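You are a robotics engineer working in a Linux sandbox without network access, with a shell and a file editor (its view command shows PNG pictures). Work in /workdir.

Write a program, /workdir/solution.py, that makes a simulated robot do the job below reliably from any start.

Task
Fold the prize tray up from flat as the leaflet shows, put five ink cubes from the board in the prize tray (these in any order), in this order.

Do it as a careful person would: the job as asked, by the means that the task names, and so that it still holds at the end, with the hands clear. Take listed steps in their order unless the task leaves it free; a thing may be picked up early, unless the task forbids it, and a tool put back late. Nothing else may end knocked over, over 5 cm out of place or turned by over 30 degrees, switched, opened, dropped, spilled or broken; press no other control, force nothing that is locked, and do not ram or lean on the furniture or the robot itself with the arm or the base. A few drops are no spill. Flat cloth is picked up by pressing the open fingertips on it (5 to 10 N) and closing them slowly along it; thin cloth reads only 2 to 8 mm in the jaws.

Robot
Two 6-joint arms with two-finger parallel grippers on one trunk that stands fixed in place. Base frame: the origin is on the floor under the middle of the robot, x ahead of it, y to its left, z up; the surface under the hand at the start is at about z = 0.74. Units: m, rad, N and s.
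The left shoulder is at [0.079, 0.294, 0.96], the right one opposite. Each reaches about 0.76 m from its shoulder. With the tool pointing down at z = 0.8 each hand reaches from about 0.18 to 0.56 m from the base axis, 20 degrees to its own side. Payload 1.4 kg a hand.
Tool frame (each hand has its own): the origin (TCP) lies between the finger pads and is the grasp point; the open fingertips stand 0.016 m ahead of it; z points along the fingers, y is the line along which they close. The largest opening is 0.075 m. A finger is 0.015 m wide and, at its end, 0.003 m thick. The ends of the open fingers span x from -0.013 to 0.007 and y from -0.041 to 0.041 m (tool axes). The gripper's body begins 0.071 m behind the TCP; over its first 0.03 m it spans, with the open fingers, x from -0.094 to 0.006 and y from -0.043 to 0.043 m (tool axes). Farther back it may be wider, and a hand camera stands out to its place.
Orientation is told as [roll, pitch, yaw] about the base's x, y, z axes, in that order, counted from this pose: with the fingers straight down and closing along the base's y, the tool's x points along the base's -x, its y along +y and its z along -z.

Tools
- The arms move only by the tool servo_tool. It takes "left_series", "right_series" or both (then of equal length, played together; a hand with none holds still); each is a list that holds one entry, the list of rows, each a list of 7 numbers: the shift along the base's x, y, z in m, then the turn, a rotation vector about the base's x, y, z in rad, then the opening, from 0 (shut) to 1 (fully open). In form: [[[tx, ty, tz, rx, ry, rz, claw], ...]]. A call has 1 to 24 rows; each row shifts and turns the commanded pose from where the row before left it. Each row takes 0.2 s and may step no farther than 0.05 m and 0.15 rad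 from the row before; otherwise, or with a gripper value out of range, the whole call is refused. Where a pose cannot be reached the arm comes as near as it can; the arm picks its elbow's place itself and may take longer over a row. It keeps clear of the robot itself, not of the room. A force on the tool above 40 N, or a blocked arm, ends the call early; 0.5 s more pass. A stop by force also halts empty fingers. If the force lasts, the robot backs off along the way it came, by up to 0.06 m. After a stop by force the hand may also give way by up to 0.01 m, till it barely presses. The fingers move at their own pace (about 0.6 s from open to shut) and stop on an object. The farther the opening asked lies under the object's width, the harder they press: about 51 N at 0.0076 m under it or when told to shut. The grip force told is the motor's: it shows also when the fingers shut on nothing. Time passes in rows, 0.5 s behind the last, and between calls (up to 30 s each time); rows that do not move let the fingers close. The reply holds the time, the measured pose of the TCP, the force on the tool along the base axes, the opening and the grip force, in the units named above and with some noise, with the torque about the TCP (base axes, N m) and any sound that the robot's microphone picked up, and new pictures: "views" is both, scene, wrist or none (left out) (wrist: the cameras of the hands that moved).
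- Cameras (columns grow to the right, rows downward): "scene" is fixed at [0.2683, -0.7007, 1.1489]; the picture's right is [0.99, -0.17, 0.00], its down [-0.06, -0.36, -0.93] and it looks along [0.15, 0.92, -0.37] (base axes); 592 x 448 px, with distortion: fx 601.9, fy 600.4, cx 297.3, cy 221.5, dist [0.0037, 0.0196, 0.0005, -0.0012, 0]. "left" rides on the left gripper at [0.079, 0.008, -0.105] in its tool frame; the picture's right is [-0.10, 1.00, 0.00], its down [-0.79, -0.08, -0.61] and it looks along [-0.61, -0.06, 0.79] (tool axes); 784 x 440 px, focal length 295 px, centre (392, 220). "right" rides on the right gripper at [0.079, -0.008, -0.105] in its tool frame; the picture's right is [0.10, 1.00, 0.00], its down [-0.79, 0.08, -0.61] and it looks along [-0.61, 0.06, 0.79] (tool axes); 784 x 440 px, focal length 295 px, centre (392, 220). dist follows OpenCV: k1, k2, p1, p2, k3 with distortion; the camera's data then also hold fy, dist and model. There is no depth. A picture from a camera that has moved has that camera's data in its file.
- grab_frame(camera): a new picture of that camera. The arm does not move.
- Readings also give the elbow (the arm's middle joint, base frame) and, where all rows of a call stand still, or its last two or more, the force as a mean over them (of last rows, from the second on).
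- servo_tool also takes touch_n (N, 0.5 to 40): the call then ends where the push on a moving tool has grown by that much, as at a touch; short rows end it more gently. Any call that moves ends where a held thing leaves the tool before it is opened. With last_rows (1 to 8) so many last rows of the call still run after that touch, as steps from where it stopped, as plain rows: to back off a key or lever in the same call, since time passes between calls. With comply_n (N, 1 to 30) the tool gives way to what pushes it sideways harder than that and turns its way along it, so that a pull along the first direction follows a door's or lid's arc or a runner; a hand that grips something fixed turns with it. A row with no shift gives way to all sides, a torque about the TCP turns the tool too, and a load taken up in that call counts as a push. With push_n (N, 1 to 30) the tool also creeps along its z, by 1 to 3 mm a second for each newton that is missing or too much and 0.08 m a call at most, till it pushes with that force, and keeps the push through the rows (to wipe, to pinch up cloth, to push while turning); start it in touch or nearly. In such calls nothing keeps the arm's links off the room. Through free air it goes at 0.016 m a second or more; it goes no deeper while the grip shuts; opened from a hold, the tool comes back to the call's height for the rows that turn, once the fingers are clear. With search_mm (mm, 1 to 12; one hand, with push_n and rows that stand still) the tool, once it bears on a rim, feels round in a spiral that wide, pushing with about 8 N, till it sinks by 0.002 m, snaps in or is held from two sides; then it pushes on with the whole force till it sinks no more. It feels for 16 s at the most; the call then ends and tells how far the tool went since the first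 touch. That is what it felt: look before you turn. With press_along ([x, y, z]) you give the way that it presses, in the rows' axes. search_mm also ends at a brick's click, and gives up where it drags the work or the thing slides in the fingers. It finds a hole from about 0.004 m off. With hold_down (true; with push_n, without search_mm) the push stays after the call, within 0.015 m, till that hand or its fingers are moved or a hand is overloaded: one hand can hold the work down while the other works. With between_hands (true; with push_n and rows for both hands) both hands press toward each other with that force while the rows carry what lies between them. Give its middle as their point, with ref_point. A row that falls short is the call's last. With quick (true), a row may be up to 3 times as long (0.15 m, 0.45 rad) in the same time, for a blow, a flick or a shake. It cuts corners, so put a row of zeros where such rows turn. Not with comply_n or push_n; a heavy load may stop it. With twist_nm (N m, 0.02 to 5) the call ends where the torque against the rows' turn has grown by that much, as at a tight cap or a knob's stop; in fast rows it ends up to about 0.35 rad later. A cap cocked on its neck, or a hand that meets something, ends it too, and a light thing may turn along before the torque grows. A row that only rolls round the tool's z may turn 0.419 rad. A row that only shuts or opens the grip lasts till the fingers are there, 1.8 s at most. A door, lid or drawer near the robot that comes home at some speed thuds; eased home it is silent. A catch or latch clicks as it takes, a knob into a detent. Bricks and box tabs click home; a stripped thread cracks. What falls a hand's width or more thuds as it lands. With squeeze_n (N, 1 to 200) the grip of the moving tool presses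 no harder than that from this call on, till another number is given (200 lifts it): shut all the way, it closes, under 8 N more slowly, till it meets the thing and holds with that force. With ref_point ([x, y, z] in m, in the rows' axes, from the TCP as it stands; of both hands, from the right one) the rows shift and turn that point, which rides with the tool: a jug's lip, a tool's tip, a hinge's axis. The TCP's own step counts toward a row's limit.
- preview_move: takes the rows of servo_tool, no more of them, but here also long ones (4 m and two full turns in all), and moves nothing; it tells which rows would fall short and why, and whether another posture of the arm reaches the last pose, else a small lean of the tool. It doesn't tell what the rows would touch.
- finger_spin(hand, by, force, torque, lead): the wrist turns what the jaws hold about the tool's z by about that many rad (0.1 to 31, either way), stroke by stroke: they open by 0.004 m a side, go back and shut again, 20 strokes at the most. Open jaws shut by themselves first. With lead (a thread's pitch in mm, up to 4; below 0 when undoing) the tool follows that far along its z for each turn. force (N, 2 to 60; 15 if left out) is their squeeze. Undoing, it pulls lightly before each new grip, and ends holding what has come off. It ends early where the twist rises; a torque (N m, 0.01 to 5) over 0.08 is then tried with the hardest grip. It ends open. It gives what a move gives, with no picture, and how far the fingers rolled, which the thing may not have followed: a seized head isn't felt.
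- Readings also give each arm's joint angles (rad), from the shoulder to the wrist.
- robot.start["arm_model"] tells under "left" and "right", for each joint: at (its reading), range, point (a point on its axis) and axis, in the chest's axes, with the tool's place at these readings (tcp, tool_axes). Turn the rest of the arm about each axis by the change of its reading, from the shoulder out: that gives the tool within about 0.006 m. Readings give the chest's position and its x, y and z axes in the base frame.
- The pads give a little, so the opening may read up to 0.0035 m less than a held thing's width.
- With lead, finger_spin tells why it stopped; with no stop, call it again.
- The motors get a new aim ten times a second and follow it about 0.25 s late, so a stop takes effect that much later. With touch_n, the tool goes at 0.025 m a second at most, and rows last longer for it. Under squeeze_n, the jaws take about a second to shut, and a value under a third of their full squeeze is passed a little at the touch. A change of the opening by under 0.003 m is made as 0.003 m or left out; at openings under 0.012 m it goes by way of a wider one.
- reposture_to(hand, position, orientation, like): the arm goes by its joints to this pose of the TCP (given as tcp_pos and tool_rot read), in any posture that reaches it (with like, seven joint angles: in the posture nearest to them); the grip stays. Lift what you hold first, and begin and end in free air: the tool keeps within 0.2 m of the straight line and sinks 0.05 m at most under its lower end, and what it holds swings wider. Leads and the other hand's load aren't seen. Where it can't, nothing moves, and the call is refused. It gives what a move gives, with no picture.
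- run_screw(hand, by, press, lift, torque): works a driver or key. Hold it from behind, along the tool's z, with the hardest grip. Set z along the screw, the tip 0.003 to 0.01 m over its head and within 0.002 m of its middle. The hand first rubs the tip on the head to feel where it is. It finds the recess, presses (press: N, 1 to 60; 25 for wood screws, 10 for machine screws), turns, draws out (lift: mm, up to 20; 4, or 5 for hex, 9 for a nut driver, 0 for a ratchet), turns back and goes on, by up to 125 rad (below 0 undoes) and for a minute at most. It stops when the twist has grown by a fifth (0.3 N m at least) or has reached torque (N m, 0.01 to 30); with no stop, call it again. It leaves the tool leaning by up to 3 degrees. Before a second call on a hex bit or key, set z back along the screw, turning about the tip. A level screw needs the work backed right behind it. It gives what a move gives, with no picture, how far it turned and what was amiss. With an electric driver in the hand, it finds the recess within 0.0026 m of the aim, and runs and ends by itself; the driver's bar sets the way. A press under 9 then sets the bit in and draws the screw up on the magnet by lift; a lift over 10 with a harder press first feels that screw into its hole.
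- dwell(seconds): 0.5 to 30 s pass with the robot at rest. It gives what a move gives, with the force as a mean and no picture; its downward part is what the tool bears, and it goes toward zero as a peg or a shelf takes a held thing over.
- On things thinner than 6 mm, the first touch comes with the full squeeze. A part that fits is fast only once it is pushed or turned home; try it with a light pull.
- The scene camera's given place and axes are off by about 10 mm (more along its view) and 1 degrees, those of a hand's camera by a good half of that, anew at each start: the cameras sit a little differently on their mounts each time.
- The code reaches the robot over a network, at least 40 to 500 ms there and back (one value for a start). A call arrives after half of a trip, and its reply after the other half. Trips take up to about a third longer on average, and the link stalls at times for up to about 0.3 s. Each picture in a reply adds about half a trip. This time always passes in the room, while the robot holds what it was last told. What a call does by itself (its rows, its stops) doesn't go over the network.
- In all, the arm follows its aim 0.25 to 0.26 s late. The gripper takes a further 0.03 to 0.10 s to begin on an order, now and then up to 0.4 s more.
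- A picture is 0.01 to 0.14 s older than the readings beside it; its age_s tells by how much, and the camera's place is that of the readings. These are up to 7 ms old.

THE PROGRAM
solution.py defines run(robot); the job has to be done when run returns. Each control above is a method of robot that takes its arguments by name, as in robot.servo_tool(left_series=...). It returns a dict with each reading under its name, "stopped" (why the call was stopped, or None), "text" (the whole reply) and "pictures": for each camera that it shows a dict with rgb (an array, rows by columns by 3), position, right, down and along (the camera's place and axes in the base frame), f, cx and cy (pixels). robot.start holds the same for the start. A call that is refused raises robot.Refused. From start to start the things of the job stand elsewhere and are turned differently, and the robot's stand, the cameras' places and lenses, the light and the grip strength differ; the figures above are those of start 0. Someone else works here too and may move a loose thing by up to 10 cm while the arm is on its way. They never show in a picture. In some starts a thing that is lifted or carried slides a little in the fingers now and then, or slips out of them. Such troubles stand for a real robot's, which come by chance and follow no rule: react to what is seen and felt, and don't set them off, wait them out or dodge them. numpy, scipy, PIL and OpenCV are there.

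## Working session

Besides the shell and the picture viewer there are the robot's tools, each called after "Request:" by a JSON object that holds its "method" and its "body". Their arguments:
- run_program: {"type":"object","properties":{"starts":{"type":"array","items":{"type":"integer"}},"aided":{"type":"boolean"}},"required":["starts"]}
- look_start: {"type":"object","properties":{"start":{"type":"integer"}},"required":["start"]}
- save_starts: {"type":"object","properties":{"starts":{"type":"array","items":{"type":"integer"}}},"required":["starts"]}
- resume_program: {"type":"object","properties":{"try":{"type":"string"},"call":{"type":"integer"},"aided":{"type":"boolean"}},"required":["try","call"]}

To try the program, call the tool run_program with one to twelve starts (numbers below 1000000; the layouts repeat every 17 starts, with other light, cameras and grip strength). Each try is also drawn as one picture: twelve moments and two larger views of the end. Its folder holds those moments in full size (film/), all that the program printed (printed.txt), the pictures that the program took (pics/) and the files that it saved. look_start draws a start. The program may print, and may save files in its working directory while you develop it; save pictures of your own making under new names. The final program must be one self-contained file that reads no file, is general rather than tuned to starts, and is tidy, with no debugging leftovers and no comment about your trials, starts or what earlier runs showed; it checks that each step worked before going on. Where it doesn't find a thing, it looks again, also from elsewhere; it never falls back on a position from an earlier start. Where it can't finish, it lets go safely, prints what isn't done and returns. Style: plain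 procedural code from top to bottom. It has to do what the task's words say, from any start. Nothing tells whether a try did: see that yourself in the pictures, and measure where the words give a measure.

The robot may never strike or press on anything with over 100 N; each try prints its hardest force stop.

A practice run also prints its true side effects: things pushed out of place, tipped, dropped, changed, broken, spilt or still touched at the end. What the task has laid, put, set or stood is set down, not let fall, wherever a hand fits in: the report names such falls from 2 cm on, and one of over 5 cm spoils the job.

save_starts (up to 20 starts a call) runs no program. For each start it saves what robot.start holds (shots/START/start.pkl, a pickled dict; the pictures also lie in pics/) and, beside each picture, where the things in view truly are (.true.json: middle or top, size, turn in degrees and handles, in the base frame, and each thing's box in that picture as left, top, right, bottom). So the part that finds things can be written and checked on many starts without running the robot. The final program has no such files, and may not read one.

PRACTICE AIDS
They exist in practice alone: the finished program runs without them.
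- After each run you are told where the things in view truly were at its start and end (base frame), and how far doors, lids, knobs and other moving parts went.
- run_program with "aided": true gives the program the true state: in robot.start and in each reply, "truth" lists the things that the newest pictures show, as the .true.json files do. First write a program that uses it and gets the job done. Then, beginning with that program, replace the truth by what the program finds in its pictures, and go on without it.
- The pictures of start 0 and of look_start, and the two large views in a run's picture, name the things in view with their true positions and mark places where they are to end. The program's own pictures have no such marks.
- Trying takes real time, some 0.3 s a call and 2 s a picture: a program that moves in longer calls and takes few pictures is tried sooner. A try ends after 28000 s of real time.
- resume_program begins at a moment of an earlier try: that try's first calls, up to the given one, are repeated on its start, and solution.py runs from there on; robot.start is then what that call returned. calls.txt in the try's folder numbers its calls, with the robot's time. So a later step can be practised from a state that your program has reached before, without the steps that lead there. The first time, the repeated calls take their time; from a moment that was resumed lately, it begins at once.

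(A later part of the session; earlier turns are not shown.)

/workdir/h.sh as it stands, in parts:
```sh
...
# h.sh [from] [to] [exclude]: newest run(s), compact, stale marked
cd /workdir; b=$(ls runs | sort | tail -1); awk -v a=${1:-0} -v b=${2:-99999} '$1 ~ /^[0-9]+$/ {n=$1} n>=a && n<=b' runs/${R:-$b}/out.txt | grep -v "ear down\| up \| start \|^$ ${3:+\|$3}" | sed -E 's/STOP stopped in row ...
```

```bash
cd /workdir; cat h.sh; for s in 34 38 46 50; do echo "== $s"; awk '/STATE tuck/{n++} n>=1 && n<=2' runs/062_start$s/out.txt | sed -e 's/| [0-9]*,[0-9]*,[-0-9]* /| /' -e 's/STOP stopped in row/STOP/' | cut -c1-175 | head -13; done
```

```text
#!/bin/bash
# h.sh [from] [to] [exclude]: newest run(s), compact, stale marked
cd /workdir; b=$(ls runs | sort | tail -1); awk -v a=${1:-0} -v b=${2:-99999} '$1 ~ /^[0-9]+$/ {n=$1} n>=a && n<=b' runs/${R:-$b}/out.txt | grep -v "ear down\| up \| start \|^$ ${3:+\|$3}" | sed -E 's/STOP stopped in row ([0-9]+) \((left|right) hand\): (.{22}).*\|/STOP\1 \3 |/; s/ l at [0-9,-]+ / /; s/\(([0-9-]+)\)/\1?/g; s/ ([lr])be:(89|90)\?? [lr]fe:(89|90)\?? [lr]iw:9[0-9]\?? [lr]ow:(89|90)\?? [lr]wt:8[3-9]\??/ \1OK/; s/ H(1[5-9]|2[0-2]) / /; s/\| [0-9]+,[0-9-]+,[0-9-]+/|/; s/ [a-z]+:-[0-9]+\??//g; s/ [bf]w:[0-9]+\?//g; s/  +/ /g' | cut -c1-${W:-150}
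== 34
STATE tuck1_357 call 357 real 814 cpu 43
359 start l at -2,159,51 e -2,-4,-0 F -4,-2,1 w33.8 H17  | bw:(79) fw:(76) lbe:75 lfe:76 liw:38 low:39 lwt:24 rbe:-7 
360 start l at 2,163,50 e 2,1,-1 F -3,-3,1 w33.8 H16  | bw:(79) fw:(76) lbe:75 lfe:76 liw:38 low:39 lwt:24 rbe:-7 
361 tuck 42 28 38 l at 0,135,53 e 0,0,2 F 3,4,-0 w33.8 H16  | bw:(79) fw:(76) lbe:80 lfe:79 liw:59 low:57 lwt:37 rbe:-7 
362 tuck 24 29 38 l at 0,117,55 e 0,0,2 F 3,4,1 w33.8 H17  | bw:(79) fw:(76) lbe:87 lfe:93 liw:58 low:78 lwt:38 rbe:-7 
363 tuck 13 34 38 l at -0,105,57 e -0,-1,-1 F 3,4,-1 w33.8 H16  | bw:(79) fw:(76) lbe:87 lfe:87 liw:58 low:80 lwt:36 rbe:-7 
364 tuck 5 36 38 l at -0,100,58 e -0,2,-2 F 3,4,-1 w33.8 H17  | bw:(79) fw:(76) lbe:87 lfe:87 liw:58 low:80 lwt:34 rbe:-7 
365 tuck 6 36 19 l at 0,90,59 e 0,-2,3 F 3,1,1 w29.7 H17  | bw:(79) fw:(76) lbe:91 lfe:98 liw:70 low:90 lwt:28 rbe:-7 
366 tuck 5 33 0 l at 0,89,54 e 0,-0,5 F -0,0,5 w23.8 H16  | bw:(79) fw:(76) lbe:89 lfe:90 liw:94 low:89 lwt:33 rbe:-7 
367 tuck 4 28 0 l at -0,90,51 e -0,-0,7 F 1,1,-1 w19.2 H1 STOP 3 (left hand): the held thing left the tool; the comman | bw:(79) fw:(76) lbe:90 lfe:90 liw:103 low:89 lwt:36 rb
368 tuck 3 18 0 l at -0,92,48 e -0,0,14 F -0,1,0 w13.5 H1 STOP 4 (left hand): the held thing left the tool; the comman | bw:(79) fw:(76) lbe:90 lfe:90 liw:112 low:90 lwt:44 rb
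369 low l at 0,94,32 e 0,2,-0 F -0,-1,-0 w5.5 H0  | bw:(79) fw:(76) lbe:90 lfe:90 liw:126 low:91 lwt:53 rbe:-7 
372 up l at 0,94,33 e 0,1,-1 F 3,-0,-3 w12.7 H1  | bw:(79) fw:(76) lbe:89 lfe:89 liw:113 low:89 lwt:45 rbe:-7 
== 38
STATE tuck1_361 call 361 real 758 cpu 36
363 start l at -1,172,50 e -1,10,-1 F -5,1,5 w34.7 H18  | bw:(77) fw:(77) lbe:74 lfe:78 liw:31 lwt:3 rbe:-5 
364 start l at -1,171,50 e -1,9,-1 F -1,8,5 w34.7 H18  | bw:(77) fw:(77) lbe:74 lfe:78 liw:32 lwt:3 rbe:-5 
365 tuck 42 28 38 l at 4,116,62 e 4,-18,10 F -0,1,2 w34.3 H19  | bw:(77) fw:(77) lbe:74 lfe:78 liw:41 low:10 rbe:-5 
366 tuck 24 29 38 l at -1,116,52 e -1,-0,-1 F -1,0,1 w34.3 H18  | bw:(77) fw:(77) lbe:74 lfe:78 liw:41 low:10 rbe:-5 
367 tuck 13 34 38 l at -1,106,52 e -1,0,-6 F 2,1,-0 w34.3 H18  | bw:(77) fw:(77) lbe:74 lfe:78 liw:41 low:10 rbe:-5 
368 tuck 5 36 38 l at -1,98,58 e -1,0,-1 F 3,1,-1 w34.3 H18  | bw:(77) fw:(77) lbe:74 lfe:78 liw:41 low:10 rbe:-5 
369 tuck 6 36 19 l at -0,95,53 e -0,2,-3 F -0,1,-2 w31.6 H19  | bw:(77) fw:(77) lbe:74 lfe:78 liw:41 low:10 rbe:-5 
370 tuck 5 33 0 l at 2,90,52 e 2,1,3 F -4,1,0 w25.5 H18  | bw:(77) fw:(77) lbe:74 lfe:78 liw:41 low:10 rbe:-5 
371 tuck 4 28 0 l at -1,90,45 e -1,-0,1 F 1,1,1 w20.7 H18  | bw:(77) fw:(77) lbe:74 lfe:78 liw:41 low:10 rbe:-5 
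372 tuck 3 18 0 l at -1,92,33 e -1,-0,-1 F 1,-1,1 w11.9 H18  | bw:(77) fw:(77) lbe:74 lfe:78 liw:41 low:10 rbe:-5 
373 low l at -4,85,17 e -3,-7,-1 F -4,1,0 w0.0 H19  | bw:(77) fw:(77) lbe:74 lfe:78 liw:41 low:10 rbe:-5 
376 up l at 2,91,32 e 2,-1,-2 F -0,-0,-3 w12.9 H18  | bw:(77) fw:(77) lbe:74 lfe:78 liw:41 low:10 rbe:-5 
== 46
STATE tuck1_409 call 409 real 899 cpu 48
411 start l at 3,164,55 e 3,2,4 F -6,-7,2 w34.4 H17  | bw:(77) fw:(77) lbe:74 lfe:78 liw:31 low:40 lwt:26 
412 start l at -2,161,49 e -2,-1,-2 F 2,1,-0 w34.4 H19  | bw:(77) fw:(77) lbe:74 lfe:78 liw:31 low:40 lwt:26 
413 tuck 42 28 38 l at -2,136,51 e -2,2,-0 F 4,4,-0 w34.4 H18  | bw:(77) fw:(77) lbe:79 lfe:80 liw:52 low:57 lwt:39 
414 tuck 24 29 38 l at -1,114,54 e -1,-2,1 F 5,5,0 w34.4 H18  | bw:(77) fw:(77) lbe:91 lfe:89 liw:54 low:80 lwt:41 
415 tuck 13 34 38 l at 1,106,55 e 1,1,-2 F 2,4,-0 w34.4 H17  | bw:(77) fw:(77) lbe:87 lfe:87 liw:54 low:79 lwt:40 
416 tuck 5 36 38 l at 1,99,57 e 1,2,-2 F 2,4,-1 w34.5 H18  | bw:(77) fw:(77) lbe:86 lfe:86 liw:54 low:79 lwt:38 
417 tuck 6 36 19 l at 1,89,58 e 1,-3,2 F 3,2,2 w31.5 H16  | bw:(77) fw:(77) lbe:97 lfe:96 liw:60 low:89 lwt:36 
418 tuck 5 33 0 l at 1,86,59 e 1,-3,10 F 4,1,6 w23.6 H17  | bw:(77) fw:(77) lbe:97 lfe:96 liw:88 low:91 lwt:19 
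419 tuck 4 28 0 l at 0,92,49 e 0,2,5 F -4,-2,11 w18.1 H18  | bw:(77) fw:(77) lbe:89 lfe:89 liw:102 low:89 lwt:36 
420 tuck 3 18 0 l at 1,93,43 e 1,1,9 F -4,-1,18 w13.6 H18  | bw:(77) fw:(77) lbe:90 lfe:90 liw:112 low:90 lwt:42 
421 low l at 1,94,26 e 1,2,8 F -0,-0,8 w5.8 H18  | bw:(77) fw:(77) lbe:90 lfe:90 liw:124 low:90 lwt:56 
424 up l at 1,92,29 e 1,-1,-5 F -3,-1,-2 w12.9 H18  | bw:(77) fw:(77) lbe:89 lfe:89 liw:111 low:89 lwt:50 
== 50
STATE tuck1_419 call 419 real 931 cpu 42
421 start l at 2,171,52 e 2,9,1 F -6,0,4 w33.8 H18  | bw:(76) fw:(78) lbe:76 lfe:78 liw:31 
422 start l at 0,153,50 e 0,-9,-1 F 1,1,2 w33.6 H18  | bw:(76) fw:(78) lbe:76 lfe:78 liw:21 low:10 
423 tuck 42 28 38 l at -1,135,50 e -1,1,-1 F 2,1,-1 w33.6 H18  | bw:(76) fw:(78) lbe:76 lfe:78 liw:21 low:10 
424 tuck 24 29 38 l at -0,115,53 e -0,-2,1 F 4,1,-1 w33.6 H17  | bw:(76) fw:(78) lbe:76 lfe:78 liw:21 low:10 
425 tuck 13 34 38 l at -0,106,57 e -0,1,-1 F 2,1,-2 w33.6 H18  | bw:(76) fw:(78) lbe:76 lfe:78 liw:21 low:10 
426 tuck 5 36 38 l at 0,98,59 e 0,1,-0 F -2,-0,-1 w33.6 H18  | bw:(76) fw:(78) lbe:76 lfe:78 liw:21 low:10 
427 tuck 6 36 19 l at -1,95,55 e -1,3,-1 F 1,1,-3 w30.6 H18  | bw:(76) fw:(78) lbe:76 lfe:78 liw:21 low:10 
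428 tuck 5 33 0 l at 3,89,51 e 3,-0,2 F -4,2,0 w23.7 H17  | bw:(76) fw:(78) lbe:76 lfe:78 liw:21 low:10 
429 tuck 4 28 0 l at -0,91,44 e -0,1,0 F -2,-1,2 w19.0 H18  | bw:(76) fw:(78) lbe:76 lfe:78 liw:21 low:10 
430 tuck 3 18 0 l at -1,93,34 e -1,0,0 F -0,-0,3 w13.0 H17  | bw:(76) fw:(78) lbe:74 lfe:78 liw:21 low:10 
431 low l at -2,87,16 e -2,-5,-2 F 0,0,1 w0.0 H18  | bw:(76) fw:(78) lbe:73 lfe:78 liw:21 low:10 
434 up l at -0,93,34 e -0,1,0 F -1,0,-3 w13.0 H18  | bw:(76) fw:(78) lbe:73 lfe:78 liw:21 low:10 
```

```bash
cd /workdir && for s in 34 38 46 50 35 40; do echo "== $s"; grep -E " (low|shut [0-9]+|slid) l |^STATE tuck|^ValueError" runs/062_start$s/out.txt | sed -E 's/STATE tuck(-?1)_[0-9]+ call ([0-9]+).*/T\2/; s/ l at -?[0-9]+,(-?[0-9]+),([0-9]+) e [-0-9,]+ F [-0-9]+,[-0-9]+,([-0-9]+) (w[0-9.]+) H([-0-9]+)/ z\2 F\3 \4 H\5/; s/STOP stopped in row [0-9]+ \(left hand\): (.{12}).*\|/STOP \1 |/; s/\|.* ([lr]iw:[0-9()]+) [lr]ow:[0-9()]+ ([lr]wt:[0-9()]+).*/\1 \2/; s/\|.*//' | head -26 | cut -c1-90 | paste -sd';' | cut -c1-1300; done
```

```text
== 34
T357;369 low z32 F-0 w5.5 H0  liw:126 lwt:53;373 shut 14 z32 F3 w5.7 H-0  liw:126 lwt:53;374 slid z15 F15 w6.0 H-0  liw:123 lwt:56;375 slid z5 F13 w6.0 H-0  liw:122 lwt:57;380 shut 17 z31 F0 w5.7 H2  liw:126 lwt:54;381 slid z16 F16 w5.7 H0  liw:124 lwt:55;382 slid z14 F23 w6.0 H1  liw:124 lwt:56;T389;401 low z18 F4 w5.7 H18  liw:126 lwt:54;406 shut 14 z37 F2 w5.5 H17  liw:126 lwt:52;407 slid z32 F20 w5.7 H17  liw:124 lwt:55;408 slid z24 F23 w6.0 H16  liw:124 lwt:56;413 shut 17 z33 F3 w5.5 H17  liw:126 lwt:53;414 slid z30 F26 w5.5 H16  liw:124 lwt:55;415 slid z27 F30 w5.5 H16  liw:124 lwt:55;T421;433 low z20 F1 w5.7 H1  liw:125 lwt:54;438 shut 14 z32 F0 w5.5 H1  liw:126 lwt:53;439 slid z27 F20 w5.5 H0  liw:124 lwt:55;440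 slid z18 F20 w6.0 H0  liw:121 lwt:58;445 shut 17 z31 F1 w5.5 H1  liw:126 lwt:53;446 slid z23 F21 w5.7 H0  liw:124 lwt:55;447 slid z18 F23 w6.0 H1  liw:124 lwt:56;T454;465 low z27 F1 w5.7 H1  liw:125 lwt:54
== 38
T361;373 low z17 F0 w0.0 H19  ;378 shut 14 z31 F2 w0.0 H19  ;T410;422 low z32 F10 w14.3 H16  liw:112 lwt:39;427 shut 14 z31 F4 w5.4 H16  liw:123 lwt:57;428 slid z29 F22 w5.8 H16  liw:123 lwt:57;429 slid z13 F17 w6.1 H16  liw:112 lwt:68;434 shut 17 z36 F3 w5.4 H16  liw:124 lwt:55;435 slid z28 F23 w5.4 H15  liw:123 lwt:56;436 slid z8 F18 w6.1 H16  liw:113 lwt:67;T442;454 low z18 F4 w5.8 H15  liw:122 lwt:58;459 shut 14 z36 F3 w5.4 H16  liw:125 lwt:54;460 slid z29 F19 w5.8 H16  liw:123 lwt:57;461 slid z28 F25 w5.4 H15  liw:123 lwt:57;465 shut 17 z33 F4 w5.4 H16  liw:124 lwt:56;466 slid z23 F23 w6.1 H16  liw:123 lwt:57;467 slid z7 F17 w6.1 H16  liw:120 lwt:60;T473;485 low z19 F4 w5.8 H16  liw:122 lwt:57;490 shut 14 z34 F4 w5.4 H16  liw:126 lwt:54;491 slid z23 F18 w6.1 H15  liw:123 lwt:57;492 slid z14 F18 w6.1 H16  liw:116 lwt:64;496 shut 17 z32 F3 w5.4 H15  liw:124 lwt:56;497 slid z21 F22 w6.1 H16  liw:121 lwt:59
== 46
T409;421 low z26 F8 w5.8 H18  liw:124 lwt:56;426 shut 14 z29 F2 w5.6 H18  liw:126 lwt:54;427 slid z24 F18 w5.7 H18  liw:124 lwt:55;428 slid z22 F23 w5.9 H18  liw:124 lwt:56;433 shut 17 z28 F1 w5.5 H18  liw:126 lwt:54;434 slid z23 F21 w5.6 H17  liw:125 lwt:55;435 slid z21 F26 w5.6 H17  liw:124 lwt:55;T441;453 low z31 F2 w5.7 H1  liw:126 lwt:53;458 shut 14 z31 F3 w5.7 H1  liw:125 lwt:54;459 slid z21 F18 w6.0 H1  liw:123 lwt:56;460 slid z11 F16 w6.0 H1  liw:120 lwt:60;465 shut 17 z32 F-2 w5.5 H1  liw:126 lwt:54;466 slid z21 F19 w5.6 H0  liw:125 lwt:55;467 slid z20 F24 w5.6 H0  liw:124 lwt:55;T474;486 low z27 F1 w5.7 H1  liw:125 lwt:54;491 shut 14 z32 F0 w5.9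 H1  liw:125 lwt:53;492 slid z22 F16 w6.0 H2  liw:124 lwt:55;493 slid z12 F14 w6.0 H1  liw:123 lwt:57;498 shut 17 z32 F-0 w5.5 H1  liw:126 lwt:53;499 slid z21 F19 w5.6 H0  liw:125 lwt:55;500 slid z21 F22 w5.6 H-0  liw:124 lwt:55;T507;519 low z30 F0 w5.6 H1  liw:126 lwt:53
== 50
T419;431 low z16 F1 w0.0 H18  ;435 shut 14 z31 F2 w0.0 H18  ;T538;550 low z14 F1 w0.8 H17  ;555 shut 14 z33 F2 w0.0 H17  ;T574;586 low z13 F-0 w5.8 H1  liw:125 lwt:54;591 shut 14 z32 F0 w5.8 H1  liw:126 lwt:53;592 slid z25 F16 w5.8 H2  liw:125 lwt:55;593 slid z22 F19 w5.9 H1  liw:124 lwt:55;598 shut 17 z31 F2 w5.4 H1  liw:126 lwt:53;599 slid z25 F22 w5.6 H0  liw:125 lwt:55;600 slid z11 F20 w5.8 H-0  liw:123 lwt:56;T607;619 low z17 F2 w5.8 H16  liw:126 lwt:54;624 shut 14 z37 F2 w5.4 H17  liw:126 lwt:51;625 slid z31 F20 w5.8 H17  liw:125 lwt:55;626 slid z13 F14 w6.1 H17  liw:122 lwt:58;630 shut 17 z32 F2 w5.4 H16  liw:127 lwt:52;631 slid z22 F21 w5.9 H16  liw:124 lwt:55;632 slid z13 F22 w5.9 H16  liw:121 lwt:59;T638;649 low z19 F3 w5.8 H16  liw:126 lwt:54;654 shut 14 z35 F2 w5.9 H16  liw:127 lwt:50;655 slid z30 F20 w5.6 H15  liw:124 lwt:55
== 35
T383;395 low z17 F1 w0.0 H18  ;400 shut 14 z32 F1 w0.0 H18  ;T431;443 low z16 F0 w6.0 H17  liw:108 lwt:72;448 shut 14 z34 F3 w6.0 H17  liw:109 lwt:71;449 slid z29 F18 w6.4 H18  heard: click, click liw:92 lwt:88;T563;575 low z17 F3 w6.0 H18  riw:121 rwt:59;580 shut 14 z34 F1 w5.6 H18  riw:126 rwt:52;581 slid z29 F18 w5.8 H17  riw:125 rwt:55;582 slid z28 F24 w5.6 H16  riw:124 rwt:55;587 shut 17 z34 F3 w5.2 H16  riw:126 rwt:52;588 slid z28 F23 w5.6 H17  riw:125 rwt:55;589 slid z16 F21 w6.0 H18  riw:122 rwt:58;T595;607 low z17 F1 w5.8 H17  riw:126 rwt:54;612 shut 14 z35 F2 w5.6 H18  riw:127 rwt:51;613 slid z30 F18 w5.8 H17  riw:125 rwt:55;614 slid z28 F24 w5.6 H17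  riw:124 rwt:55;618 shut 17 z33 F2 w5.4 H17  riw:127 rwt:52;619 slid z21 F20 w6.0 H17  riw:122 rwt:57;620 slid z13 F21 w6.0 H18  riw:122 rwt:58;T626;637 low z19 F1 w5.6 H17  riw:126 rwt:53;642 shut 14 z34 F1 w5.6 H17  riw:127 rwt:51
== 40
T439;T456;468 low z27 F6 w5.8 H1  liw:124 lwt:56;473 shut 14 z30 F1 w5.8 H1  liw:126 lwt:53;474 slid z12 F12 w5.9 H0  liw:124 lwt:56;475 slid z9 F15 w6.1 H1  liw:124 lwt:56;480 shut 17 z33 F0 w5.6 H0  liw:126 lwt:53;481 slid z21 F20 w5.6 H-0  liw:125 lwt:55;482 slid z20 F22 w5.6 H1  liw:124 lwt:55;T489;501 low z25 F5 w5.4 H16  liw:126 lwt:53;506 shut 14 z32 F1 w6.0 H16  liw:126 lwt:51;507 slid z27 F19 w5.6 H16  liw:124 lwt:55;508 slid z27 F23 w5.6 H15  liw:124 lwt:55;513 shut 17 z33 F2 w5.9 H17  liw:126 lwt:51;514 slid z29 F26 w5.4 H16  liw:124 lwt:55;515 slid z19 F25 w6.0 H17  liw:123 lwt:56;T521;533 low z21 F2 w5.8 H17  liw:126 lwt:54;538 shut 14 z35 F2 w6.0 H17  liw:126 lwt:50;539 slid z30 F20 w5.6 H16  liw:124 lwt:55;540 slid z27 F22 w5.8 H16  liw:124 lwt:55;545 shut 17 z35 F2 w6.0 H16  liw:127 lwt:49;546 slid z30 F25 w5.3 H16  liw:124 lwt:55;547 slid z20 F25 w5.9 H14  liw:123 lwt:56;T553
```

```bash
cd /workdir && for s in 062_start41 062_start44 062_start42 061_start17 061_start22 061_start31; do echo "== $s"; grep -E " (low|shut [0-9]+|slid|top pressed) l |^STATE tuck|^ValueError" runs/$s/out.txt | sed -E '/ low l at [-0-9]+,-?[0-6]?[0-9],/d; s/STATE tuck(-?1)_[0-9]+ call ([0-9]+).*/T\2/; s/ l at -?[0-9]+,(-?[0-9]+),([0-9]+) e [-0-9,]+ F [-0-9]+,[-0-9]+,([-0-9]+) (w[0-9.]+) H([-0-9]+)/ z\2 F\3 \4 H\5/; s/STOP stopped in row [0-9]+ \(left hand\): (.{12}).*\|/STOP \1 |/; s/\|.* ([lr]iw:[0-9]+) [lr]ow:[0-9]+ ([lr]wt:[0-9]+).*/\1 \2/; s/\|.*//' | head -22 | cut -c1-90 | paste -sd';' | cut -c1-1100; done
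```

```text
== 062_start41
ValueError: the views of the flat blank do not agree;T329;341 low z33 F8 w11.8 H18  liw:113 lwt:42;345 shut 14 z33 F6 w5.6 H18  liw:122 lwt:58;346 slid z29 F22 w5.9 H17  liw:118 lwt:62;347 slid z26 F25 w5.9 H18  liw:111 lwt:69;352 shut 17 z30 F5 w5.6 H17  liw:118 lwt:62;353 slid z26 F26 w5.6 H17  liw:117 lwt:63;354 slid z24 F29 w5.9 H17  liw:111 lwt:69;T360;372 low z23 F3 w5.9 H17  liw:118 lwt:62;377 shut 14 z31 F2 w5.9 H17  liw:120 lwt:60;378 slid z28 F20 w5.9 H17  liw:118 lwt:62;379 slid z26 F23 w5.9 H17  liw:113 lwt:67;384 shut 17 z31 F2 w5.6 H18  liw:119 lwt:61;385 slid z27 F24 w5.6 H16  liw:119 lwt:61;386 slid z25 F28 w5.9 H17  liw:114 lwt:66;T392;404 low z17 F4 w5.9 H18  liw:117 lwt:63;409 shut 14 z34 F3 w5.6 H18  liw:124 lwt:56;410 slid z30 F20 w5.6 H17  liw:121 lwt:58;411 slid z30 F22 w5.6 H16  liw:118 lwt:62
== 062_start44
T390;T407;419 low z28 F1 w5.8 H0  liw:120 lwt:60;424 shut 14 z31 F1 w6.0 H0  liw:116 lwt:64;425 slid z25 F19 w6.0 H0  liw:115 lwt:65;426 slid z24 F23 w6.0 H1  liw:114 lwt:66;431 shut 17 z30 F2 w6.0 H1  liw:115 lwt:65;432 slid z24 F21 w6.0 H0  liw:114 lwt:66;433 slid z22 F27 w6.4 H1  liw:95 lwt:86;T553;565 low z17 F2 w6.0 H16  riw:108 rwt:73;570 shut 14 z33 F2 w6.0 H15  riw:109 rwt:71;571 slid z29 F19 w6.2 H17  riw:101 rwt:79;572 slid z27 F22 w6.2 H16  heard: click, click riw:92 rwt:88
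== 062_start42
T399;411 low z16 F1 w0.0 H15  ;416 shut 14 z32 F2 w0.0 H16  ;T431;443 low z13 F1 w0.0 H16  ;448 shut 14 z32 F2 w0.0 H16  ;T491;503 low z15 F1 w5.9 H16  riw:108 rwt:72;508 shut 14 z36 F2 w6.2 H14  riw:108 rwt:72;509 slid z33 F20 w6.2 H14  heard: click, click riw:92 rwt:88;655 top pressed z28 F13 w0.0 H17  riw:91 rwt:88;T672;684 low z17 F3 w5.9 H18  riw:90 rwt:89;689 shut 14 z36 F1 w5.9 H17  riw:90 rwt:89;690 slid z33 F21 w6.2 H17  heard: click, click riw:90 rwt:89;ValueError: the tray does not come into clear view;ValueError: only 0 ink cubes are seen in the tray;ValueError: only 0 ink cubes are seen in the tray;ValueError: only 0 ink cubes are seen in the tray;ValueError: only 0 ink cubes are seen in the tray;ValueError: only 0 ink cubes are seen in the tray;ValueError: only 0 ink cubes are seen in the tray
== 061_start17
T432;444 low z12 F1 w0.0 H17  ;449 shut 14 z30 F1 w0.0 H17  ;T480;492 low z22 F5 w13.3 H17  liw:75 lwt:89;497 shut 14 z31 F-0 w9.9 H17  liw:89 lwt:80;498 slid z25 F16 w9.9 H16  liw:93 lwt:77;499 slid z24 F21 w9.9 H16  liw:93 lwt:77;503 shut 17 z34 F2 w8.7 H16  liw:88 lwt:80;504 slid z33 F26 w8.7 H17  liw:88 lwt:80;505 slid z29 F29 w9.1 H16  liw:88 lwt:80;T511;523 low z24 F7 w11.4 H17  liw:86 lwt:81;528 shut 14 z34 F3 w8.7 H17  liw:88 lwt:80;529 slid z32 F22 w9.1 H16  liw:89 lwt:80;530 slid z30 F26 w9.1 H16  liw:89 lwt:80;535 shut 17 z33 F4 w8.7 H16  liw:91 lwt:78;536 slid z31 F28 w8.7 H16  liw:91 lwt:78;537 slid z27 F30 w8.7 H17  liw:92 lwt:78;T543;555 low z22 F5 w11.4 H16  liw:89 lwt:80;560 shut 14 z35 F3 w8.4 H17  liw:89 lwt:79
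== 061_start22
T304;316 low z18 F2 w5.9 H15  liw:108 lwt:72;321 shut 14 z34 F3 w5.7 H15  liw:118 lwt:62;322 slid z32 F20 w5.7 H14  liw:118 lwt:62;323 slid z28 F24 w6.5 H15  heard: click, click liw:93 lwt:88;T462;474 low z23 F7 w10.5 H16  riw:90 rwt:79;479 shut 14 z33 F1 w8.1 H16  riw:95 rwt:76;480 slid z29 F20 w8.1 H16  riw:96 rwt:75;481 slid z28 F24 w8.1 H16  riw:96 rwt:75;485 shut 17 z32 F5 w7.8 H16  riw:98 rwt:74;486 slid z29 F26 w7.8 H15  riw:98 rwt:74;487 slid z25 F29 w8.1 H16  riw:98 rwt:74;T493;505 low z21 F6 w9.2 H16  riw:98 rwt:74;510 shut 14 z31 F1 w7.6 H16  riw:102 rwt:73;511 slid z27 F20 w7.6 H16  riw:103 rwt:72;512 slid z23 F23 w7.8 H15  riw:103 rwt:72;517 shut 17 z32 F3 w5.7 H16  riw:108 rwt:72;518 slid z28 F22 w6.2 H15  heard: click, click riw:93 rwt:88;ValueError: only 2 ink cubes are seen in the tray
== 061_start31
T799;811 low z15 F2 w5.9 H16  liw:109 lwt:71;816 shut 14 z35 F3 w5.9 H16  liw:114 lwt:67;817 slid z33 F20 w5.9 H16  liw:112 lwt:68;818 slid z28 F23 w6.3 H16  heard: click, click liw:92 lwt:89;T1043;1054 low z21 F4 w10.9 H19  riw:91 rwt:78;1059 shut 14 z35 F2 w6.9 H18  riw:103 rwt:72;1060 slid z31 F20 w7.3 H17  riw:104 rwt:72;1061 slid z29 F25 w7.3 H17  riw:104 rwt:72;1066 shut 17 z34 F5 w5.9 H18  riw:108 rwt:72;1067 slid z29 F25 w6.3 H17  heard: click, click riw:91 rwt:90;ValueError: only 0 ink cubes are seen in the tray
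```

```bash
cd /workdir && cat > cr.sh <<'EOF'
#!/bin/bash
for s in "$@"; do echo "## $s"; awk '/ swept l at/ && !/ear swept/ {f=1} /STATE tuck/{if(f)print "TUCK"; f=0} f' runs/$s/out.txt | grep -E " swept l| near l| top [0-9]+ l| == |TUCK| raised 80| gripped l|LIFT" | sed -E 's/ l at -?[0-9]+,(-?[0-9]+),([0-9]+) e [-0-9,]+ F [-0-9]+,([-0-9]+),([-0-9]+) (w[0-9.]+) H[-0-9]+/ \5 F\4/; s/STOP stopped in row [0-9]+ \(left hand\): (.{12}).*\|/STOP \1 |/; s/\| [-0-9,]+ //; s/== [-0-9,]+ /=/; s/ ?[bf]w:[0-9()]+//g; s/ ?[lr][bf]e:[-0-9()]+//g; s/ ?[lr]..:\((8[5-9]|9[0-9])\)//g; s/[lr]iw:/i/g; s/[lr]ow:/o/g; s/[lr]wt:/t/g; s/SEEN w [0-9]+ [0-9]+ .*(o [1-9][0-9]* c [-0-9]+|o [0-9]+ c [1-9][0-9]+).*/S(\1)/; s/^[0-9]+ //; s/  +/ /g; s/LIFT.*rolled/L/' | head -${N:-30} | paste -sd';' | cut -c1-${W:-900}; done
EOF
chmod +x cr.sh; ./cr.sh 062_start34 062_start38 062_start46 062_start50 062_start35 062_start40 062_start44 061_start22 061_start31
```

```text
## 062_start34
swept w0.0 F-1 i107 o15 t13 ;= i(54) o(15) S(o 2 c 58);near w36.2 F20 i70 ;top 1 w18.2 F21 i82 t6 ;top 9 w15.8 F23 i80 t38 ;top 15 w5.7 F21 i62 t47 ;= i(54) t(28) ;gripped w1.3 F1 i55 t28 ;raised 80 w1.3 F-2 t1 i13 o82 t14 ;= i35 o(56) t(22) S(o 30 c 74);TUCK
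## 062_start38
swept w0.0 F2 i21 o55 ;= i(21) o(55) S(o 24 c 26);swept w0.0 F1 i22 o58 t3 ;= i21 o(58) S(o 26 c 26);TUCK
## 062_start46
swept w0.0 F-1 i109 o13 t13 ;= i(55) o(13) S(o 0 c 60);near w36.3 F18 i66 ;top 1 w18.1 F19 i84 t7 ;top 9 w15.7 F18 i77 t39 ;top 15 w14.0 F18 i60 t64 ;= i(55) t(32) ;gripped w1.3 F0 i57 t33 ;raised 80 w1.3 F-2 i9 o83 t18 ;= i31 o(54) t(26) S(o 32 c 72);TUCK
## 062_start50
swept w0.0 F0 i24 o45 t4 ;= i(23) o(45) S(o 16 c 32);swept w0.0 F1 i23 o46 t3 ;= i(23) o(46) S(o 20 c 28);swept w0.0 F1 i23 o50 ;= i(23) o(50) S(o 20 c 32);swept w0.0 F0 i23 o50 t3 ;= i(23) o(50) S(o 22 c 30);swept w0.0 F-1 i22 o53 ;= i23 o(53) S(o 24 c 30);swept w0.0 F1 i23 o53 ;= i23 o(53) S(o 24 c 30);swept w0.0 F1 i23 o49 ;= i23 o(49) S(o 24 c 30);swept w0.0 F2 i23 o52 ;= i23 o(52) S(o 26 c 28);TUCK;swept w0.0 F-1 i22 o54 ;= i(23) o(54) S(o 22 c 30);swept w0.0 F3 i23 o51 ;= i(23) o(51) S(o 24 c 28);swept w0.0 F-2 i22 o52 ;= i(23) o(52) S(o 24 c 28);swept w0.0 F1 i23 o49 ;= i(23) o(49) S(o 24 c 28);swept w0.0 F1 i23 o53 ;= i23 o(53) S(o 24 c 30);swept w0.0 F-0 i22 o55 ;= i23 o(55) S(o 24 c 32);swept w0.0 F3 i23 o54 
## 062_start35
swept w0.0 F2 i22 o48 ;= i(22) o(48) S(o 20 c 26);swept w0.0 F3 i22 o54 t3 ;= i(22) o(54) S(o 24 c 26);swept w0.0 F3 i22 o52 ;= i(22) o(52) S(o 24 c 28);swept w0.0 F3 i22 o49 ;= i(22) o(49) S(o 26 c 24);TUCK;swept w0.0 F0 i92 o89 t87 i111 o10 t12 ;= i92 o89 t87 i(57) o(10) S(o 88 c 188);near w34.0 F24 i92 o89 t87 i69 t4 ;top 1 w21.6 F22 i92 o89 t87 i86 t8 ;top 9 w20.0 F22 i92 o89 t87 i79 t46 ;top 15 w2.4 F20 i92 o89 t87 i87 t19 ;= i92 o89 t87 i(57) t(21) ;gripped w1.2 F-1 i92 o89 t87 i57 t21 ;raised 80 w1.2 F-2 i92 o89 t87 i14 o82 t14 ;= i92 o89 t87 i36 o(54) t(22) S(o 88 c 188);TUCK
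## 062_start40
swept w0.0 F-2 i106 o14 t13 ;= i(53) o(14) S(o 0 c 58);near w39.0 F19 i62 ;top 1 w20.6 F20 i78 t7 ;top 9 w15.2 F20 i78 t37 ;top 15 w3.5 F17 i75 t31 ;= i(53) t(26) ;gripped w1.3 F1 i54 t25 ;raised 80 w1.3 F-2 i13 o83 t14 ;= i36 o(55) t(22) S(o 36 c 66);TUCK
## 062_start44
swept w0.0 F-1 i101 o14 t13 ;= i(50) o(14) S(o 0 c 54);near w36.8 F21 i63 t3 ;top 1 w20.4 F19 i83 t8 ;top 9 w18.6 F20 i72 t43 ;top 15 w14.8 F23 i30 t92 ;= i(46) t(46) ;gripped w1.2 F2 i49 t48 ;raised 80 w1.2 F-1 i9 o80 t21 ;= i28 o(53) t(36) S(o 34 c 76);TUCK;swept w0.0 F-0 i93 o89 t86 i106 o15 t13 ;= i93 o89 t86 i(53) o(15) S(o 88 c 190);near w34.8 F21 i93 o89 t86 i66 t4 ;top 1 w19.8 F22 i93 o89 t86 i84 t7 ;top 9 w18.4 F21 i93 o89 t86 i74 t43 ;top 15 w3.6 F21 i93 o89 t86 i50 t61 ;= i93 o89 t86 i(52) t(41) ;gripped w1.2 F1 i93 o89 t86 i54 t42 ;raised 80 w1.2 F-3 i93 o89 t86 i10 o81 t19 ;= i93 o89 t86 i30 o(52) t(32) S(o 88 c 190);TUCK
## 061_start22
swept w0.0 F0 i109 o15 t13 ;= i(56) o(15) S(o 0 c 62);near w30.0 F22 i69 t4 ;top 1 w18.4 F22 i85 t8 ;top 9 w16.7 F23 i78 t43 ;top 15 w4.1 F1 STOP the held thi i65 t43 ;= i(56) t(36) ;gripped w1.4 F-1 i57 t38 ;raised 80 w1.4 F-3 i12 o83 t15 ;= i32 o(57) t(27) S(o 42 c 62);TUCK;swept w0.0 F-2 i93 o89 t86 i109 o10 t14 ;= i93 o89 t86 i(56) o(10) t(3) S(o 88 c 190);near w36.2 F22 i93 o89 t86 i65 t5 ;top 1 w20.5 F22 i93 o89 t86 i85 t9 ;top 9 w18.6 F21 i93 o89 t86 i74 t50 ;top 15 w14.3 F20 i93 o89 t86 i24 t101 ;= i93 o89 t86 i(46) t(49) ;gripped w1.4 F-1 i93 o89 t86 i48 t50 ;raised 80 w1.4 F-4 i93 o89 t86 i12 o81 t18 ;= i93 o89 t86 i32 o(58) t(35) S(o 88 c 190);TUCK
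## 061_start31
swept w0.0 F2 i105 o15 t13 ;= i(53) o(15) S(o 2 c 58);near w35.6 F23 i64 t4 ;top 1 w19.1 F23 i84 t8 ;top 9 w17.5 F23 i75 t45 ;top 15 w3.0 F19 i58 t52 ;= i(54) t(36) ;gripped w1.3 F1 i55 t38 ;raised 80 w1.3 F-2 t1 i15 o77 t18 ;= i34 o(52) t(30) S(o 34 c 74);TUCK;swept w0.0 F0 i90 o89 t89 i108 o7 t12 ;= i90 o89 t89 i(55) o(7) S(o 88 c 188);near w33.0 F24 i90 o89 t89 i69 t4 ;top 1 w20.8 F23 i90 o89 t89 i85 t7 ;top 9 w19.1 F23 i90 o89 t89 i76 t48 ;top 15 w7.6 F18 i90 o89 t89 i38 t75 ;= i90 o89 t89 i(52) t(46) ;gripped w1.3 F1 i90 o89 t89 i54 t47 ;raised 80 w1.3 F-4 i90 o89 t89 i11 o81 t18 ;= i90 o89 t89 i32 o(54) t(34) S(o 88 c 188);TUCK
```

```bash
cd /workdir; for s in 38 50 35; do echo "## $s"; n=$(grep " swept l" runs/062_start$s/out.txt | grep -v ear | head -1 | cut -d' ' -f1); awk -v n=$n '$1>=n-26 && $1<=n' runs/062_start$s/out.txt | sed -E 's/ ?[bf]w:[0-9()]+//g; s/ ?[lr][bf]e:[-0-9()]+//g' | cut -c1-150; done; echo "## 34"; n=$(grep " swept l" runs/062_start34/out.txt | grep -v ear | head -1 | cut -d' ' -f1); awk -v n=$n '$1>=n-9 && $1<=n' runs/062_start34/out.txt | sed -E 's/ ?[bf]w:[0-9()]+//g; s/ ?[lr][bf]e:[-0-9()]+//g' | cut -c1-150
```

```text
## 38
324 == 374,91,-92 liw:(8) 
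331 LIFT v2 rest 4.0 end x0 w54.4 g4 rolled 28 l at -11,152,26 e 0,1,-4 F -0,3,15 w41.5 H17  | 375,91,-92 liw:33 lwt:7 
334 == 375,91,-92 liw:(12) 
341 LIFT v3 rest 10.0 end x0 w54.1 g8 rolled 28 l at -15,151,26 e -0,5,-4 F -0,4,12 w40.1 H19  | 375,91,-92 liw:39 lwt:9 
344 == 375,92,-92 liw:(15) 
348 start l at -0,201,3 e -0,-0,-1 F 3,-0,2 w0.0 H19  | 375,92,-92 liw:15 
349 swept l at 0,124,37 e 0,-6,5 F 1,3,2 w0.0 H19  | 375,92,-92 liw:21 low:55 
## 50
332 LIFT v1 rest 8.0 end x0 w54.2 g7 rolled 28 l at -12,151,27 e 0,5,-2 F -2,4,12 w40.6 H19  | 382,139,-90 liw:38 lwt:7 
335 == 382,140,-89 liw:(14) 
342 LIFT v2 rest 10.0 end x0 w46.7 g12 rolled 28 l at -12,152,27 e 0,2,-1 F 1,3,15 w36.6 H17  | 382,140,-89 liw:46 
345 == 382,140,-89 liw:(19) 
350 start l at 1,199,9 e 1,-1,1 F 2,1,1 w0.0 H18  | 382,140,-89 liw:19 
351 start l at -2,201,6 e -2,1,-1 F 3,1,0 w0.0 H19  | 382,140,-89 liw:19 
352 swept l at 1,131,36 e 1,1,3 F 3,5,0 w0.0 H18  | 382,140,-89 liw:24 low:45 lwt:4 
## 35
327 == 391,107,-90 
333 LIFT v0 rest -2.0 end x-0 w60.8 g16 rolled 28 l at -18,151,28 e -1,3,-2 F 3,4,16 w47.6 H18  | 391,107,-90 liw:30 lwt:11 
336 == 391,107,-90 liw:(10) 
342 LIFT v1 rest 10.0 end x-0 w48.8 g8 rolled 28 l at -14,154,26 e -0,3,-3 F -1,5,12 w38.0 H18  | 391,107,-90 liw:41 
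345 == 391,107,-90 liw:(16) 
350 start l at 1,200,5 e 1,-0,0 F -3,-1,3 w0.0 H19  | 391,108,-90 liw:16 
351 swept l at -1,128,36 e -1,-2,3 F 1,4,2 w0.0 H19  | 391,108,-90 liw:22 low:48 
## 34
321 == 378,173,-89 liw:(19) 
326 start l at -0,201,7 e -1,0,2 F -2,-2,1 w0.0 H17  | 378,173,-89 liw:19 
327 start l at 1,201,6 e 1,0,1 F -6,-3,2 w0.0 H17  | 378,173,-89 liw:19 
328 swept l at 2,129,34 e 2,-1,1 F 2,4,-1 w0.0 H17  | 378,173,-89 liw:107 low:15 lwt:13 
```

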